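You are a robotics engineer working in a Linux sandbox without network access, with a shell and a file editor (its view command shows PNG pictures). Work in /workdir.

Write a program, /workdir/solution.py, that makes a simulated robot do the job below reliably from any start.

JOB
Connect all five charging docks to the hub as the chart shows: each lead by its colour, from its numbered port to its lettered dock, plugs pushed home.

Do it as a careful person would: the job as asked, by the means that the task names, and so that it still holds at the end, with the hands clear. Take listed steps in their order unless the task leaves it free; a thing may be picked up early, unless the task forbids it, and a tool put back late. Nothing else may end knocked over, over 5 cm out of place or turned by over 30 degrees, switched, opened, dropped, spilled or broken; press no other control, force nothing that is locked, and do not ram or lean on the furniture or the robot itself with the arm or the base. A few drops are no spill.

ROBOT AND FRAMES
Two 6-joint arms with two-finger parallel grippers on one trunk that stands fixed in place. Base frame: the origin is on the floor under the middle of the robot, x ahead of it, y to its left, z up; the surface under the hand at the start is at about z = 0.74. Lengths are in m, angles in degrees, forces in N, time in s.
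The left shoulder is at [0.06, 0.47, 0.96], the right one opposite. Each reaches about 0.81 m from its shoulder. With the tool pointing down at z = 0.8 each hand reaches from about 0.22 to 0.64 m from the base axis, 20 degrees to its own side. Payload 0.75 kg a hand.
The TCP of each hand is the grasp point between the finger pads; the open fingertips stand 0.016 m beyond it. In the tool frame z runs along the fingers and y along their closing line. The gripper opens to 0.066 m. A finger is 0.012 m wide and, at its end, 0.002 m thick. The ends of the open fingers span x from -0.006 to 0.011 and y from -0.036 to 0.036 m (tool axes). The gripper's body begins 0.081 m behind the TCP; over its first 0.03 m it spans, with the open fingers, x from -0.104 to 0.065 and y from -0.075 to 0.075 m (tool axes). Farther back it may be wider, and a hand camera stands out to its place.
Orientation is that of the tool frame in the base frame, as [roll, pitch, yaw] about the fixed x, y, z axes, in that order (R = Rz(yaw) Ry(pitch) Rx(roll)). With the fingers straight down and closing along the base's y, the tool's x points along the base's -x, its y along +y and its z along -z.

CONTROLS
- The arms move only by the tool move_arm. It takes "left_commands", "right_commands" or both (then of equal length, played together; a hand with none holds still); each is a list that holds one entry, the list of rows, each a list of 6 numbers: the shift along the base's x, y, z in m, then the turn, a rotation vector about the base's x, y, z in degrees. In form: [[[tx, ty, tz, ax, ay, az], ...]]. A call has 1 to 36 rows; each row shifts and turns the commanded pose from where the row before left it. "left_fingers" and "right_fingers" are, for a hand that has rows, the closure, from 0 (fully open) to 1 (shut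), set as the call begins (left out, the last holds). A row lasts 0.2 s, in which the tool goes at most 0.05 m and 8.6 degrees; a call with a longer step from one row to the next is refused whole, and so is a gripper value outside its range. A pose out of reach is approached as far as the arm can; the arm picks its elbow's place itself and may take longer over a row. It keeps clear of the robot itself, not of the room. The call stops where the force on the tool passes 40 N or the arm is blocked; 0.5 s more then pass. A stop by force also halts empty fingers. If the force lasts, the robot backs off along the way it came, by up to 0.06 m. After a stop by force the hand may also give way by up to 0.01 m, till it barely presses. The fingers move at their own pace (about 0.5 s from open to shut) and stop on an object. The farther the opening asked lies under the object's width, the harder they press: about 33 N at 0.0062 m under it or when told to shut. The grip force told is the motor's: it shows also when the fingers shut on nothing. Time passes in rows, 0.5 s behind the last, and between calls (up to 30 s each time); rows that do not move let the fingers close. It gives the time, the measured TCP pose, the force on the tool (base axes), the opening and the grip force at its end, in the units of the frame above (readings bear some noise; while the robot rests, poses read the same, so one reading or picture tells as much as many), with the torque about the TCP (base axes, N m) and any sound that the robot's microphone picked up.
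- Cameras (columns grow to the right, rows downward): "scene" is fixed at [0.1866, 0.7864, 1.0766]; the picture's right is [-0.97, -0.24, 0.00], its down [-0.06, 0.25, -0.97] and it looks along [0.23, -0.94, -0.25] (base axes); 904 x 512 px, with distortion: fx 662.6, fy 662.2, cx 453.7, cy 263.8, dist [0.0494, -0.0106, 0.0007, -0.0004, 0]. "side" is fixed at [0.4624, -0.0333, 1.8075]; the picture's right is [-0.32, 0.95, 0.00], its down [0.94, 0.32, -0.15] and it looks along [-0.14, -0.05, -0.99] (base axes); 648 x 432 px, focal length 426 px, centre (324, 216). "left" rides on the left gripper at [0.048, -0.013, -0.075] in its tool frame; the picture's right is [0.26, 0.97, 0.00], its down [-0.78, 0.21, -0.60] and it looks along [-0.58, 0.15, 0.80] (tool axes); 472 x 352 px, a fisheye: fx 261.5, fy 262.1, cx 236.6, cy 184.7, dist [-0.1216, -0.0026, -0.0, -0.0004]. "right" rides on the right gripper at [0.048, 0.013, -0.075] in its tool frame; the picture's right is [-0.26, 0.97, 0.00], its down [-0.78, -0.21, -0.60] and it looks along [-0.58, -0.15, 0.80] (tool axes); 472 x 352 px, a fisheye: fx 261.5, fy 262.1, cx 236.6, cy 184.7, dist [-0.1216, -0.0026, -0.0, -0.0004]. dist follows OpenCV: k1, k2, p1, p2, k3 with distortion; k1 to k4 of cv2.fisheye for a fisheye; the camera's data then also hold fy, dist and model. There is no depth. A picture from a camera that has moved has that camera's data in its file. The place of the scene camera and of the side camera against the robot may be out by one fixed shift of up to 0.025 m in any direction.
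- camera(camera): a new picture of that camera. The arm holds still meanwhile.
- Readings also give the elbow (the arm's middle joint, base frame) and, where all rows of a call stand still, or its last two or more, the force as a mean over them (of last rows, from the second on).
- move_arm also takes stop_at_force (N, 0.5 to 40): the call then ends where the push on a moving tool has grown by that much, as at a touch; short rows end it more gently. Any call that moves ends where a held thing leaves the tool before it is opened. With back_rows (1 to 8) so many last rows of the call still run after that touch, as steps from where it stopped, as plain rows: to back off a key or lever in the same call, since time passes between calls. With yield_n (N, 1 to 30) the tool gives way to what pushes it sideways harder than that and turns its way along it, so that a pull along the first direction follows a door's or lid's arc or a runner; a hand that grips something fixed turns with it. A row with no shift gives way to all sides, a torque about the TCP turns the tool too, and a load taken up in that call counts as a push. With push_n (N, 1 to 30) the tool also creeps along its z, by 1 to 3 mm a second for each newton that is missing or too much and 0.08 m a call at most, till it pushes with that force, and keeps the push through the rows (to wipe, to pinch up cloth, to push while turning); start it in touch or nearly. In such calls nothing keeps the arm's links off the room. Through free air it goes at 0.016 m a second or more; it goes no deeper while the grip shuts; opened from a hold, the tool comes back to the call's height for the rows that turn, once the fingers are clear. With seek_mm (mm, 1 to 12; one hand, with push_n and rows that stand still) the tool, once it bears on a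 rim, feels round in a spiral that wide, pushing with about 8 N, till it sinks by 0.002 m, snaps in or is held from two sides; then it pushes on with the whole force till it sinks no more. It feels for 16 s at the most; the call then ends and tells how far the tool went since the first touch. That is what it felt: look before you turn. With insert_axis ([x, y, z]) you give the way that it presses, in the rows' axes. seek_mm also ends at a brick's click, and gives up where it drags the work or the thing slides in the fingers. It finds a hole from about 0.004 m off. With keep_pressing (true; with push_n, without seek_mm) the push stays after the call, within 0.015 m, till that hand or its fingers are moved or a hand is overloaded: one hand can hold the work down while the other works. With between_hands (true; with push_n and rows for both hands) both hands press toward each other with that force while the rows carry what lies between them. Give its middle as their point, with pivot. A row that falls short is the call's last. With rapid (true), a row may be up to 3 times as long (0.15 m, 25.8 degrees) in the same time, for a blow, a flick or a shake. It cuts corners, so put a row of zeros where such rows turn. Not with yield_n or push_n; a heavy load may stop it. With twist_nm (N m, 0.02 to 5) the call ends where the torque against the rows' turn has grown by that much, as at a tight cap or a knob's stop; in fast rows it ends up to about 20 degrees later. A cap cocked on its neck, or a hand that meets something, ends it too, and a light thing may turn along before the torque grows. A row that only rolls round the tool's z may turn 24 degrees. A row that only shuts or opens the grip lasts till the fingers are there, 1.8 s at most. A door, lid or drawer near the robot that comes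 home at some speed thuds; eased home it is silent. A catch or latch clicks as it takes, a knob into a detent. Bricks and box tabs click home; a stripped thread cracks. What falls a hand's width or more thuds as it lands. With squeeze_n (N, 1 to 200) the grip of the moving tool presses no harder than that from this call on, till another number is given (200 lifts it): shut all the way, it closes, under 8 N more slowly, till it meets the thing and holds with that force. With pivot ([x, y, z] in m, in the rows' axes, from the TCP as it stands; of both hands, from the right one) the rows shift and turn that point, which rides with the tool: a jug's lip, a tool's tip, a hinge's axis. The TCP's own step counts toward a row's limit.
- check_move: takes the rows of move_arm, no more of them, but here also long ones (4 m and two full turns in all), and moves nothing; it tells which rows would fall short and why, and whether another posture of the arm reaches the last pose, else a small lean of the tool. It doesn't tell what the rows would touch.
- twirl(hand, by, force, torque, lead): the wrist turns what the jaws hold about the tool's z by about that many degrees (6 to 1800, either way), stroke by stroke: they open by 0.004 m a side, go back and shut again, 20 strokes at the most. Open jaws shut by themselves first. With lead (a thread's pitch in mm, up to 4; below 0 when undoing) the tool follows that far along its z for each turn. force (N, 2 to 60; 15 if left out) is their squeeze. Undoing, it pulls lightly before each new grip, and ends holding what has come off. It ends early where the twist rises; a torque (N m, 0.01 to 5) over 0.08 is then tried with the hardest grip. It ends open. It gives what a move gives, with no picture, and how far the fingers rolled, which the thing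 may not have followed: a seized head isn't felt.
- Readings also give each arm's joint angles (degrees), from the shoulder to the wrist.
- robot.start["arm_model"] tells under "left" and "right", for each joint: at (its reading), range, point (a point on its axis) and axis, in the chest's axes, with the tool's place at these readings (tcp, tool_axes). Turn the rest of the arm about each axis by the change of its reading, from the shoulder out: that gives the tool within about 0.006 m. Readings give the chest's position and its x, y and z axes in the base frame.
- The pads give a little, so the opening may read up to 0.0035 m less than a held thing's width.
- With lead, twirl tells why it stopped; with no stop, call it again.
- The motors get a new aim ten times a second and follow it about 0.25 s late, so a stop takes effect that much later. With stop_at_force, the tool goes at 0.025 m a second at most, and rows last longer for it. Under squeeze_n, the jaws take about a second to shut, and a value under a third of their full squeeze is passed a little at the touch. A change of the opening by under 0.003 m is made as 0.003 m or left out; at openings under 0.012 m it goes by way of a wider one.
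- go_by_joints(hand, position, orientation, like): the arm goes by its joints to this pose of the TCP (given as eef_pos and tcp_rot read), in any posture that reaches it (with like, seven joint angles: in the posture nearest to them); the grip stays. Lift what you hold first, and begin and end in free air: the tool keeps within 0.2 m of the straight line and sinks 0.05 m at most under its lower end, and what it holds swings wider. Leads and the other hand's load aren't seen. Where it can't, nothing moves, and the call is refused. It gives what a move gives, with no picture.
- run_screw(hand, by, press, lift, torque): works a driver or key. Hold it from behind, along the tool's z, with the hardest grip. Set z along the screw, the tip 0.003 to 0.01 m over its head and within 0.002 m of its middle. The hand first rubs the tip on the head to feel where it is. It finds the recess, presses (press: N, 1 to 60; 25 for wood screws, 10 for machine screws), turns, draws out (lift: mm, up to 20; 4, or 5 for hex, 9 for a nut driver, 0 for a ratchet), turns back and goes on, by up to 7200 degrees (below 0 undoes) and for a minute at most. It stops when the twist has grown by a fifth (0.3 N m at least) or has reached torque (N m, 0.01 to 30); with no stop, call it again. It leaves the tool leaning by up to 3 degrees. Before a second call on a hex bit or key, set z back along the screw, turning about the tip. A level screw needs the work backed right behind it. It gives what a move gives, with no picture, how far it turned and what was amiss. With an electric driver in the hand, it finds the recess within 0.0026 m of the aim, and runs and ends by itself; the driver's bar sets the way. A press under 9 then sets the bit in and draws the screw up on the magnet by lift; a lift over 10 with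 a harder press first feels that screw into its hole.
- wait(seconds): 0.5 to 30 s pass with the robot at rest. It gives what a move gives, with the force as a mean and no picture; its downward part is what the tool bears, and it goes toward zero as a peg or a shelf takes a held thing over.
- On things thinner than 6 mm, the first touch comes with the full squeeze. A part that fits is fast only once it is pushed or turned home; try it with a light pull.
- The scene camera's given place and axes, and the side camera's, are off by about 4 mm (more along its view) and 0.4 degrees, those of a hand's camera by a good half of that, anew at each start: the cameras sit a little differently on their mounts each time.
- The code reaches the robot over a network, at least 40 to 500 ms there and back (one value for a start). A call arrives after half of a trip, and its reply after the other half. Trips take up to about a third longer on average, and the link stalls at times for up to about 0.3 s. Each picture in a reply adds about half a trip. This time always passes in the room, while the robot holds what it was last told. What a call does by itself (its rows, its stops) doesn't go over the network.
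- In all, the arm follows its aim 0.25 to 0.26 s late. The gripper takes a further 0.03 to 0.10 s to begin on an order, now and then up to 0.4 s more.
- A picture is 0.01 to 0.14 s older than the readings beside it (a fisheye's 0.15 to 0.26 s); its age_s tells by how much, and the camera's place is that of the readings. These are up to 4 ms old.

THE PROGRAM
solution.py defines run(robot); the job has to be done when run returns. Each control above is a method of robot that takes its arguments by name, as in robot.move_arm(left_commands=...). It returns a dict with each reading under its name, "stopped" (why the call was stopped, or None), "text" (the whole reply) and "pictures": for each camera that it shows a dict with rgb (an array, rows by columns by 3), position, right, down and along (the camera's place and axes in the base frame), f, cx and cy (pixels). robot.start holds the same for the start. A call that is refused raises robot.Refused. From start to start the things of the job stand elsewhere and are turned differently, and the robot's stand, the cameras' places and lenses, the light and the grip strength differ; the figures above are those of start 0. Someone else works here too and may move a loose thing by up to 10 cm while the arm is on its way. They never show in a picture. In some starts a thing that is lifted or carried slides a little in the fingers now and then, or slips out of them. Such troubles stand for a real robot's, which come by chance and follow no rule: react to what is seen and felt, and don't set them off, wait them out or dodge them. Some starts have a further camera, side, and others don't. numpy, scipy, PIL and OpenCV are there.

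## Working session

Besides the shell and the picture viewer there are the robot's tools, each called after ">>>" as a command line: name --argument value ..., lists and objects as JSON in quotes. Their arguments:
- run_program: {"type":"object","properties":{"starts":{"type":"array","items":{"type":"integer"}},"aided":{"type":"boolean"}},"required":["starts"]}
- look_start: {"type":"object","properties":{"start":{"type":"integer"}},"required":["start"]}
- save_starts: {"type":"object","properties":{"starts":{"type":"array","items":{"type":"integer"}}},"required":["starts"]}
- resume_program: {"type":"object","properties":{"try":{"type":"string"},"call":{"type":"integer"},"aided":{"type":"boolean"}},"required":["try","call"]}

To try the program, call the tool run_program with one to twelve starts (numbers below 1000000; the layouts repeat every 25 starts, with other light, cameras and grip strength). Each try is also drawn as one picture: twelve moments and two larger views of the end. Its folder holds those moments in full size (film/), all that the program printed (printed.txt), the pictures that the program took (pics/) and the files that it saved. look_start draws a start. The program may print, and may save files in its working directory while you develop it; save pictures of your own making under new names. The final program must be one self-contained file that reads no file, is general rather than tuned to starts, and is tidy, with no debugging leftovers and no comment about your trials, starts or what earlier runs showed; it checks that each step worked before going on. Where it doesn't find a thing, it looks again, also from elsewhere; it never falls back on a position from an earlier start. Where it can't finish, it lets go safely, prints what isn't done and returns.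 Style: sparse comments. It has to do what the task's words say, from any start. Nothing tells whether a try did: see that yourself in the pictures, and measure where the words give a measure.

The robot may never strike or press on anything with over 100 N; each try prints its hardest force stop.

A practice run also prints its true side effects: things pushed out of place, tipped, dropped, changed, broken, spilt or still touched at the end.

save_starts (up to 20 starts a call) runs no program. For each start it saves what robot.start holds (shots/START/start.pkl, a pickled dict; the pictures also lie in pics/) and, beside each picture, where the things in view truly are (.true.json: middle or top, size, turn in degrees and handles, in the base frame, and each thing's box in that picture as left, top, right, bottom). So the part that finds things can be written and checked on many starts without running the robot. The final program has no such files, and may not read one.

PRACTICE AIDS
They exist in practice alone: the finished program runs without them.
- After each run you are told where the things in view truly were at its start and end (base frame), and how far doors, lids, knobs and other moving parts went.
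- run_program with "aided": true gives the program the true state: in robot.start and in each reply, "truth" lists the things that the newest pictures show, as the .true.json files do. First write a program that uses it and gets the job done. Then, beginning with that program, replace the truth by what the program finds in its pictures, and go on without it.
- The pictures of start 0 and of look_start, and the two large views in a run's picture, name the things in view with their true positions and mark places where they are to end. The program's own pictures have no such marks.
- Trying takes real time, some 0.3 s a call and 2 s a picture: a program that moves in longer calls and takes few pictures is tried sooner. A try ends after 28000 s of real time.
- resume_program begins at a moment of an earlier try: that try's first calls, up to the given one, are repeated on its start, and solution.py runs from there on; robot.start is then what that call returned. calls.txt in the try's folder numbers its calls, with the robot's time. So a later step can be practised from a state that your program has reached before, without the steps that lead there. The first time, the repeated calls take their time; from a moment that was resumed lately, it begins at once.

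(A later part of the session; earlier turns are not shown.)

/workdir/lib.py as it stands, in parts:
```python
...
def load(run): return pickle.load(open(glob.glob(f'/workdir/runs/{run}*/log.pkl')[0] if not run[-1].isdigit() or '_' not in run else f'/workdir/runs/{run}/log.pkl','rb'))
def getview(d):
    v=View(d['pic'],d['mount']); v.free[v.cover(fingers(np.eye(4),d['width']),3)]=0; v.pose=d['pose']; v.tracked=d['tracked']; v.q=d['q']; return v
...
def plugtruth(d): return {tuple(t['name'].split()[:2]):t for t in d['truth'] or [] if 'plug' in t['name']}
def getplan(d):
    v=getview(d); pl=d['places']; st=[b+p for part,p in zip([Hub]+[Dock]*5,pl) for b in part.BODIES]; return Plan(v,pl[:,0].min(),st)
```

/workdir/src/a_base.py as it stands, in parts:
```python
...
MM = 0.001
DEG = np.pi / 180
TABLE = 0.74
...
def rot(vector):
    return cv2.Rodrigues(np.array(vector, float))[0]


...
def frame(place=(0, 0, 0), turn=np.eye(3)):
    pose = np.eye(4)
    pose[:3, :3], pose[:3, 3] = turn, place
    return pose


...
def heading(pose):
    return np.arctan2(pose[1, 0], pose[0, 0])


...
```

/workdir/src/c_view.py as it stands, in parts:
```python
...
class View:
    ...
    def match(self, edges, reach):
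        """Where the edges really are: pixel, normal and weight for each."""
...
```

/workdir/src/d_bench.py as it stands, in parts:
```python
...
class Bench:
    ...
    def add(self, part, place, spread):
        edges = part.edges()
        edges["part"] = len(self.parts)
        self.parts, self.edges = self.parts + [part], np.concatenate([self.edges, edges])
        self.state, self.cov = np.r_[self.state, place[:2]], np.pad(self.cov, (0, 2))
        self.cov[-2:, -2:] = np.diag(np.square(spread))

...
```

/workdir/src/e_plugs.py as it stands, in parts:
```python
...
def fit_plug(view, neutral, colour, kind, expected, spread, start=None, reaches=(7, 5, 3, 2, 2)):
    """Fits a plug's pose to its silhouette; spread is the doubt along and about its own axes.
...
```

```bash
cd /workdir; ls runs; grep -l "blocked\|commanded pose is now" runs/*/printed.txt | head; grep -h "blocked\|commanded pose is now" runs/*/printed.txt | cut -c1-330 | sort | uniq | head -12; tail -40 e4.py
```

```text
003_start0
004_start0
005_start0
006_start0
007_start0
008_start0
009_start0
010_start1
010_start2
011_start12
011_start17
011_start20
011_start3
011_start7
011_start9
012_start12
012_start3
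013_start12
013_start3
014_start0
014_start10
014_start2
014_start3
runs/008_start0/printed.txt
runs/012_start12/printed.txt
runs/012_start3/printed.txt
    push 25 [ 4.1 -0.1  3. ] [ 1.1  1.6 -0.5]  stopped in row 3 (right hand): the arm was blocked; the commanded pose is now the measured one
    push 25 [ 4.3 -0.4  1.6] [ 0.6  1.1 -0.5]  stopped in row 3 (right hand): the arm was blocked; the commanded pose is now the measured one
    push 25 [ 8.   0.6 -1.1] [-0.3  0.9 -0.9]  stopped in row 3 (left hand): the arm was blocked; the commanded pose is now the measured one
    push 25 [ 9.6 -0.3  7.7] [-9.7  8.4  1.5]  stopped in row 3 (left hand): the arm was blocked; the commanded pose is now the measured one
    push 25 [3.6 0.6 2.1] [-1.5 -1.8  0.6]  stopped in row 3 (right hand): the arm was blocked; the commanded pose is now the measured one
    push 25 [3.7 1.8 3.4] [0.8 1.1 0.5]  stopped in row 3 (right hand): the arm was blocked; the commanded pose is now the measured one
    push 25 [3.7 3.5 9.6] [ 1.1  1.4 -0.2]  stopped in row 3 (right hand): the arm was blocked; the commanded pose is now the measured one
    push 25 [3.8 1.7 3.9] [1.3 1.4 0.1]  stopped in row 3 (right hand): the arm was blocked; the commanded pose is now the measured one
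    push 25 [3.9 0.1 4.2] [ 0.3  1.  -0.2]  stopped in row 3 (right hand): the arm was blocked; the commanded pose is now the measured one
    push 25 [3.9 2.3 5.3] [1.5 1.7 0.9]  stopped in row 3 (right hand): the arm was blocked; the commanded pose is now the measured one
    push 25 [3.9 2.9 6.4] [ 1.   1.  -0.6]  stopped in row 3 (right hand): the arm was blocked; the commanded pose is now the measured one
    push 25 [3.9 3.2 3.5] [0.  0.6 1.2]  stopped in row 3 (right hand): the arm was blocked; the commanded pose is now the measured one

import pickle
def run(robot):
    A={s:Arm(robot,s) for s in ('left','right')}; log=[]
    for a in A.values(): a.move(tool_pose((0.33,0.38*a.sign,0.98),0,5*DEG))
    rs=np.random.default_rng(1)
    for a in A.values():
        for y in (0.03,0.28):
            P=tool_pose((0.455,y*a.sign,0.81),0,22*DEG)
            a.move(shifted(P,(-0.02,0,0.005)),opening=0.012); a.move(shifted(P,(-0.012,0,0)),step=0.01)
            def step(d,tag,n=1):
                q0=a.q.copy(); aim0=a.aim.copy(); dq=a.chain.solve(shifted(a.pose,np.array(d)*MM),a.q)-a.q
                a.send([a.aim+dq*(k+1)/n for k in range(n)]); log.append(dict(side=a.side,y=y,tag=tag,q0=q0,q=a.q.copy(),aim0=aim0,aim=a.aim.copy(),d=d))
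            for k in range(5): step((2,0,0),'f2')
            step((6,0,0),'f6',3)
            for k in range(2): step((1,0,0),'f1')
            for k in range(3): step((-7,0,0),'b7')
            for k in range(3): step((7,0,0),'f7')
        a.move(tool_pose((0.33,0.38*a.sign,0.98),0,5*DEG))
    pickle.dump(dict(log=log,start=robot.start),open('log.pkl','wb'))
```

```bash
cd /workdir; grep -h -B7 "25.3 mm" runs/014_start10/printed.txt | cut -c1-150 | head -9; cat > /tmp/x.py <<'EOF'
import re,glob,numpy as np
rows=[]
for f in glob.glob('runs/014*/printed.txt'):
    for l in open(f):
        m=re.match(r"the (\w+) lead's (\w+) plug (\w) (\w+) (\d+) from \[(.*?)\] (-?\d+)",l)
        if m: cur=(m[4][0],int(m[5]),[float(v) for v in m[6].split()][:2],int(m[7]),m[2][0])
        if l.startswith('  down'):
            n=[float(x) for x in re.findall(r'-?\d+\.?\d*',l)]; rows.append((cur,n))
seen=set()
for c,n in sorted(rows,key=lambda r:-r[1][5]):
    k=(c[0],round(c[2][0]/15),round(c[2][1]/15))
    if k not in seen and len(seen)<16: seen.add(k); print(c,n)
N=np.array([n for c,n in rows]); print(len(N),np.percentile(N[:,2],[5,25,50,75,95]),np.percentile(N[:,5],[5,25,50,75,95]))
EOF
python3 /tmp/x.py; grep -c . runs/014_start10/calls.txt; grep -n "push.* stopped" runs/014*/printed.txt | head -5
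```

```text
the red lead's flat plug 2 left 22 from [420. 375. 745.] 32 via (array([418., 359.]), 30)
      [view 84 call 347 t 473 left fit 0.53]
  locate flat score 0.87 det 5.7 share 0.96 clutter 0 [420.9 375.6 744.6] 32.9 moved [ 0.9  0.6 -0.4]
      [view 85 call 349 t 475 left fit 0.89]
  locate flat score 0.87 det 8.2 share 0.98 clutter 0 [420.8 375.9 744.5] 32.9 moved [ 0.8  0.9 -0.5]
  down [-1.  -0.9  0.4] [-11.    2.6  13.6]
      [view 86 call 355 t 481 left fit 0.63]
the grip on the red lead's flat plug is not right (25.3 mm)
--
('r', 22, [319.0, -388.0], -24, 'f') [0.2, -0.3, 0.1, -15.6, -2.8, 27.2]
('l', 22, [312.0, 218.0], 0, 'r') [-0.7, 0.4, -0.3, -11.9, 9.9, 19.5]
('l', 8, [315.0, 319.0], -12, 'f') [-1.2, -0.5, 0.3, -4.7, 0.8, 18.3]
('l', 40, [320.0, 293.0], 4, 'f') [-1.3, 1.9, 1.2, -6.3, 4.5, 17.8]
('l', 22, [313.0, 247.0], -3, 'r') [-0.0, -0.6, -0.0, -8.1, 4.3, 15.8]
('l', 22, [311.0, 259.0], -16, 'r') [0.3, -0.0, 0.0, -7.5, 1.8, 15.6]
('l', 22, [317.0, 201.0], -5, 'r') [1.1, -1.4, 0.4, -7.3, 7.2, 14.3]
('r', 8, [315.0, -273.0], 45, 'r') [-1.9, 0.4, -0.5, -6.2, -4.7, 14.3]
('r', 8, [320.0, -300.0], 43, 'f') [-0.7, 0.4, -0.3, -5.6, -6.3, 13.7]
('l', 22, [321.0, 112.0], 47, 'r') [0.0, 0.4, 1.6, -1.7, -0.1, 13.6]
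('l', 22, [420.0, 375.0], 32, 'f') [-1.0, -0.9, 0.4, -11.0, 2.6, 13.6]
('r', 22, [363.0, -303.0], -37, 'f') [0.5, 0.5, 0.0, -6.2, -3.6, 13.6]
('r', 15, [425.0, -404.0], 11, 'r') [-0.1, -0.1, -0.8, -7.5, -1.1, 13.4]
('r', 8, [318.0, -200.0], 15, 'f') [-0.8, -0.4, -0.5, -2.9, -0.7, 13.2]
('r', 22, [422.0, -216.0], 25, 'f') [-0.2, 1.4, 0.2, -5.5, -3.1, 12.9]
('r', 22, [407.0, -382.0], 41, 'r') [0.7, -0.2, -0.1, -9.4, -4.9, 12.8]
263 [-1.4 -1.  -0.6 -0.2  0.9] [ 2.32  4.4   5.6   7.6  13.58]
1613
```

```bash
cd /workdir; cat > /tmp/x.py <<'EOF'
import re,glob,numpy as np
np.set_printoptions(precision=1,suppress=True)
R=[]
for f in glob.glob('runs/014*/printed.txt'):
    P=None
    for l in open(f):
        m=re.match(r"the (\w+) lead's (\w+) plug (\w) (\w+) (\d+) from",l)
        if m: cur=(m[2][0],1 if m[4]=='left' else -1)
        n=[float(x) for x in re.findall(r'-?\d+\.?\d*',l)]
        if l.startswith('   aim'): a=np.array(n[3:6]); a[1]=a[1]*cur[1]+0.2*a[0]; P=[]
        elif l.startswith('   touch'): t=np.array(n)*[1,cur[1],1]
        elif l.startswith('    push'): P.append(np.array(n[1:4])*[1,cur[1],1])
        elif P: R.append((cur[0],a,t,P[0],len(P)>3)); P=None
for k in 'fr':
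  for hit in (0,1):
    S=[r for r in R if r[0]==k and r[4]==hit]
    for name,i in (('at',1),('touch',2),('p4',3)):
        A=np.array([r[i] for r in S]); print(k,hit,len(S),name,np.median(A,0),1.48*np.median(abs(A-np.median(A,0)),0))
for r in [r for r in R if r[0]=='f'][:30]: print(*r[1:])
EOF
python3 /tmp/x.py
cat > /tmp/y.py <<'EOF'
exec(open('/workdir/lib.py').read())
A=load('014_start0')
n=0
for i,d in enumerate(A['views']):
    for c,k,pose in d['marks']:
        if k=='flat' and pose[2,3]<0.752 and d['width']>0.02 and (i in (97,98,100,101) or n<6):
            n+=1; v=getview(d); nt=getplan(d).neutral; out=[]
            for roll in (-25,0,25):
                st=frame((*pose[:2,3],TABLE+0.005+0.006*abs(np.sin(roll*DEG))),rot(heading(pose)*Z)@rot(roll*DEG*X))
                p,s=fit_plug(v,nt,c,k,st,[3*MM,3*MM,1.5*MM,(8 if roll else 2)*DEG,2*DEG,6*DEG]); out.append(f'{np.degrees(np.arcsin(p[2,1])):+.0f}:{s:.2f}')
            print(i,c,out,plugtruth(d).get((c,k),{}).get('foot_top_z'))
EOF
python3 /tmp/y.py
```

```text
f 0 36 at [-4.4 -1.2 -0.1] [0.7 0.9 0.7]
f 0 36 touch [-2.2 -2.3 -1.4] [0.8 0.7 0.7]
f 0 36 p4 [-1.9 -2.4 -1.9] [1.  0.7 0.8]
f 1 24 at [-4.3 -0.3 -0.1] [0.3 0.8 0.6]
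f 1 24 touch [-1.9 -1.4  0.2] [0.7 0.4 0.4]
f 1 24 p4 [-1.5 -0.9 -0.1] [0.7 0.7 0.6]
r 0 7 at [-4.2 -0.4 -0.2] [0.3 0.4 0.7]
r 0 7 touch [-2.  -0.3 -0.9] [0.4 0.6 0.6]
r 0 7 p4 [-1.5 -0.1 -0.6] [0.9 0.4 1. ]
r 1 15 at [-4.2 -1.3  0. ] [0.4 0.6 0.4]
r 1 15 touch [-2.6 -0.5 -0.7] [0.4 0.4 0.4]
r 1 15 p4 [-1.1 -0.4 -0.8] [1.  0.4 0.7]
[-5.   0.3 -0.3] [-1.3 -1.6  0.8] [-1.  -1.5  0.7] True
[-4.3 -1.   0.4] [-2.  -1.9  0.6] [-1.8 -2.1 -0. ] True
[-3.  -0.2 -0.4] [-1.9 -1.7  0.2] [-0.3 -0.7 -0.1] True
[-4.  -1.2 -0.3] [-3.  -2.4  0.1] [-2.9 -2.6  0. ] False
[-5.  -1.5  0.3] [-3.5 -4.1 -1.5] [-3.4 -1.5 -6.3] False
[-4.4  0.8 -1.5] [-3.6 -2.4  0.2] [-3.3 -2.6 -0.5] True
[-3.2 -0.3 -0.2] [-1.2 -0.9 -0.6] [-1.  -1.  -1.4] False
[-4.9 -1.6  0.9] [-2.1 -2.3 -1.1] [-2.1 -2.3 -1.1] False
[-4.3 -1.1 -0.3] [-1.4 -1.   1. ] [-1.2 -1.   0.9] True
[-4.2 -0.2 -0.5] [-1.4 -1.   0.3] [-1.  -0.9 -0.1] True
[-4.  -2.4  1.2] [-1.4 -2.3  0.6] [-1.4 -2.7 -1.3] False
[-4.8 -1.8  0.7] [-1.3 -2.8 -1.4] [-1.2 -2.9 -2. ] False
[-4.5 -2.5  0. ] [-1.5 -3.  -0. ] [-1.3 -3.1 -2. ] False
[-4.3 -1.7  0.3] [-1.3 -1.4  0.4] [-0.7 -0.6  0.3] True
[-3.3 -0.9  0.7] [-1.2 -2.5 -1. ] [-1.3 -2.8 -2. ] False
[-5.6 -1.8  0.9] [-1.2 -1.7 -0.2] [-1.3 -1.6 -2. ] False
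[-4.1 -0.4 -0.6] [-1.2 -1.8 -0.8] [-1.2 -2.3 -1.8] True
[-4.7 -1.4 -0.1] [-1.1 -1.7 -0.9] [-1.1 -2.4 -2.7] False
[-5.  -3.6  0.1] [-1.7 -2.8 -1.9] [-1.5 -2.4 -2.8] False
[-4.3 -0.2 -1.1] [-1.3 -1.9 -1.7] [-1.2 -2.  -3. ] False
[-3.7 -1.4 -1.1] [-1.3 -3.  -1.3] [-1.2 -2.9 -2.9] False
[-5.  -2.3 -0.4] [-0.9 -0.9 -1. ] [-0.5 -0.7 -1. ] True
[-4.7 -0.8  0.2] [-1.  -1.2 -0.6] [ 0.3 -0.4 -0.7] True
[-4.9 -1.9 -0.8] [-3.4 -3.3 -1.9] [-3.2 -1.4 -4.1] False
[-4.9 -0.2 -1. ] [-2.4 -1.3 -0.2] [-2.3 -1.5 -0.4] False
[-3.8 -0.2  0.7] [-2.3 -1.8  1.5] [-2.3 -2.   1.4] True
[-3.6 -2.3  2.1] [-2.6 -2.6 -0.3] [-2.6 -2.7 -0.6] False
[-4.   0.1 -0.1] [-2.6 -2.3 -1.9] [-2.7 -2.4 -2.1] False
[-4.1 -0.7 -0.6] [-2.7 -1.8 -1.8] [-2.8 -1.8 -1.9] False
[-3.9 -1.2  0.6] [-2.7 -2.7 -1.8] [-2.7 -2.9 -2.2] False
9 white ['-24:0.73', '+1:0.88', '+5:0.88'] [0.74, 0.75]
10 white ['-20:0.65', '+1:0.79', '+20:0.72'] [0.74, 0.75]
20 red ['-4:0.89', '-0:0.95', '+6:0.87'] [0.74, 0.75]
21 red ['-1:0.90', '+0:0.91', '+3:0.88'] [0.74, 0.75]
25 red ['-6:0.82', '-1:0.89', '+8:0.79'] [0.74, 0.751]
26 red ['-3:0.89', '-1:0.91', '+1:0.90'] [0.74, 0.751]
97 red ['-17:0.97', '-0:0.74', '+9:0.68'] [0.74, 0.754]
98 red ['-17:0.95', '-3:0.65', '+2:0.63'] [0.74, 0.754]
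100 red ['-19:0.96', '+1:0.70', '+19:0.65'] [0.74, 0.755]
101 red ['-17:0.93', '-0:0.63', '+11:0.64'] [0.74, 0.755]
```

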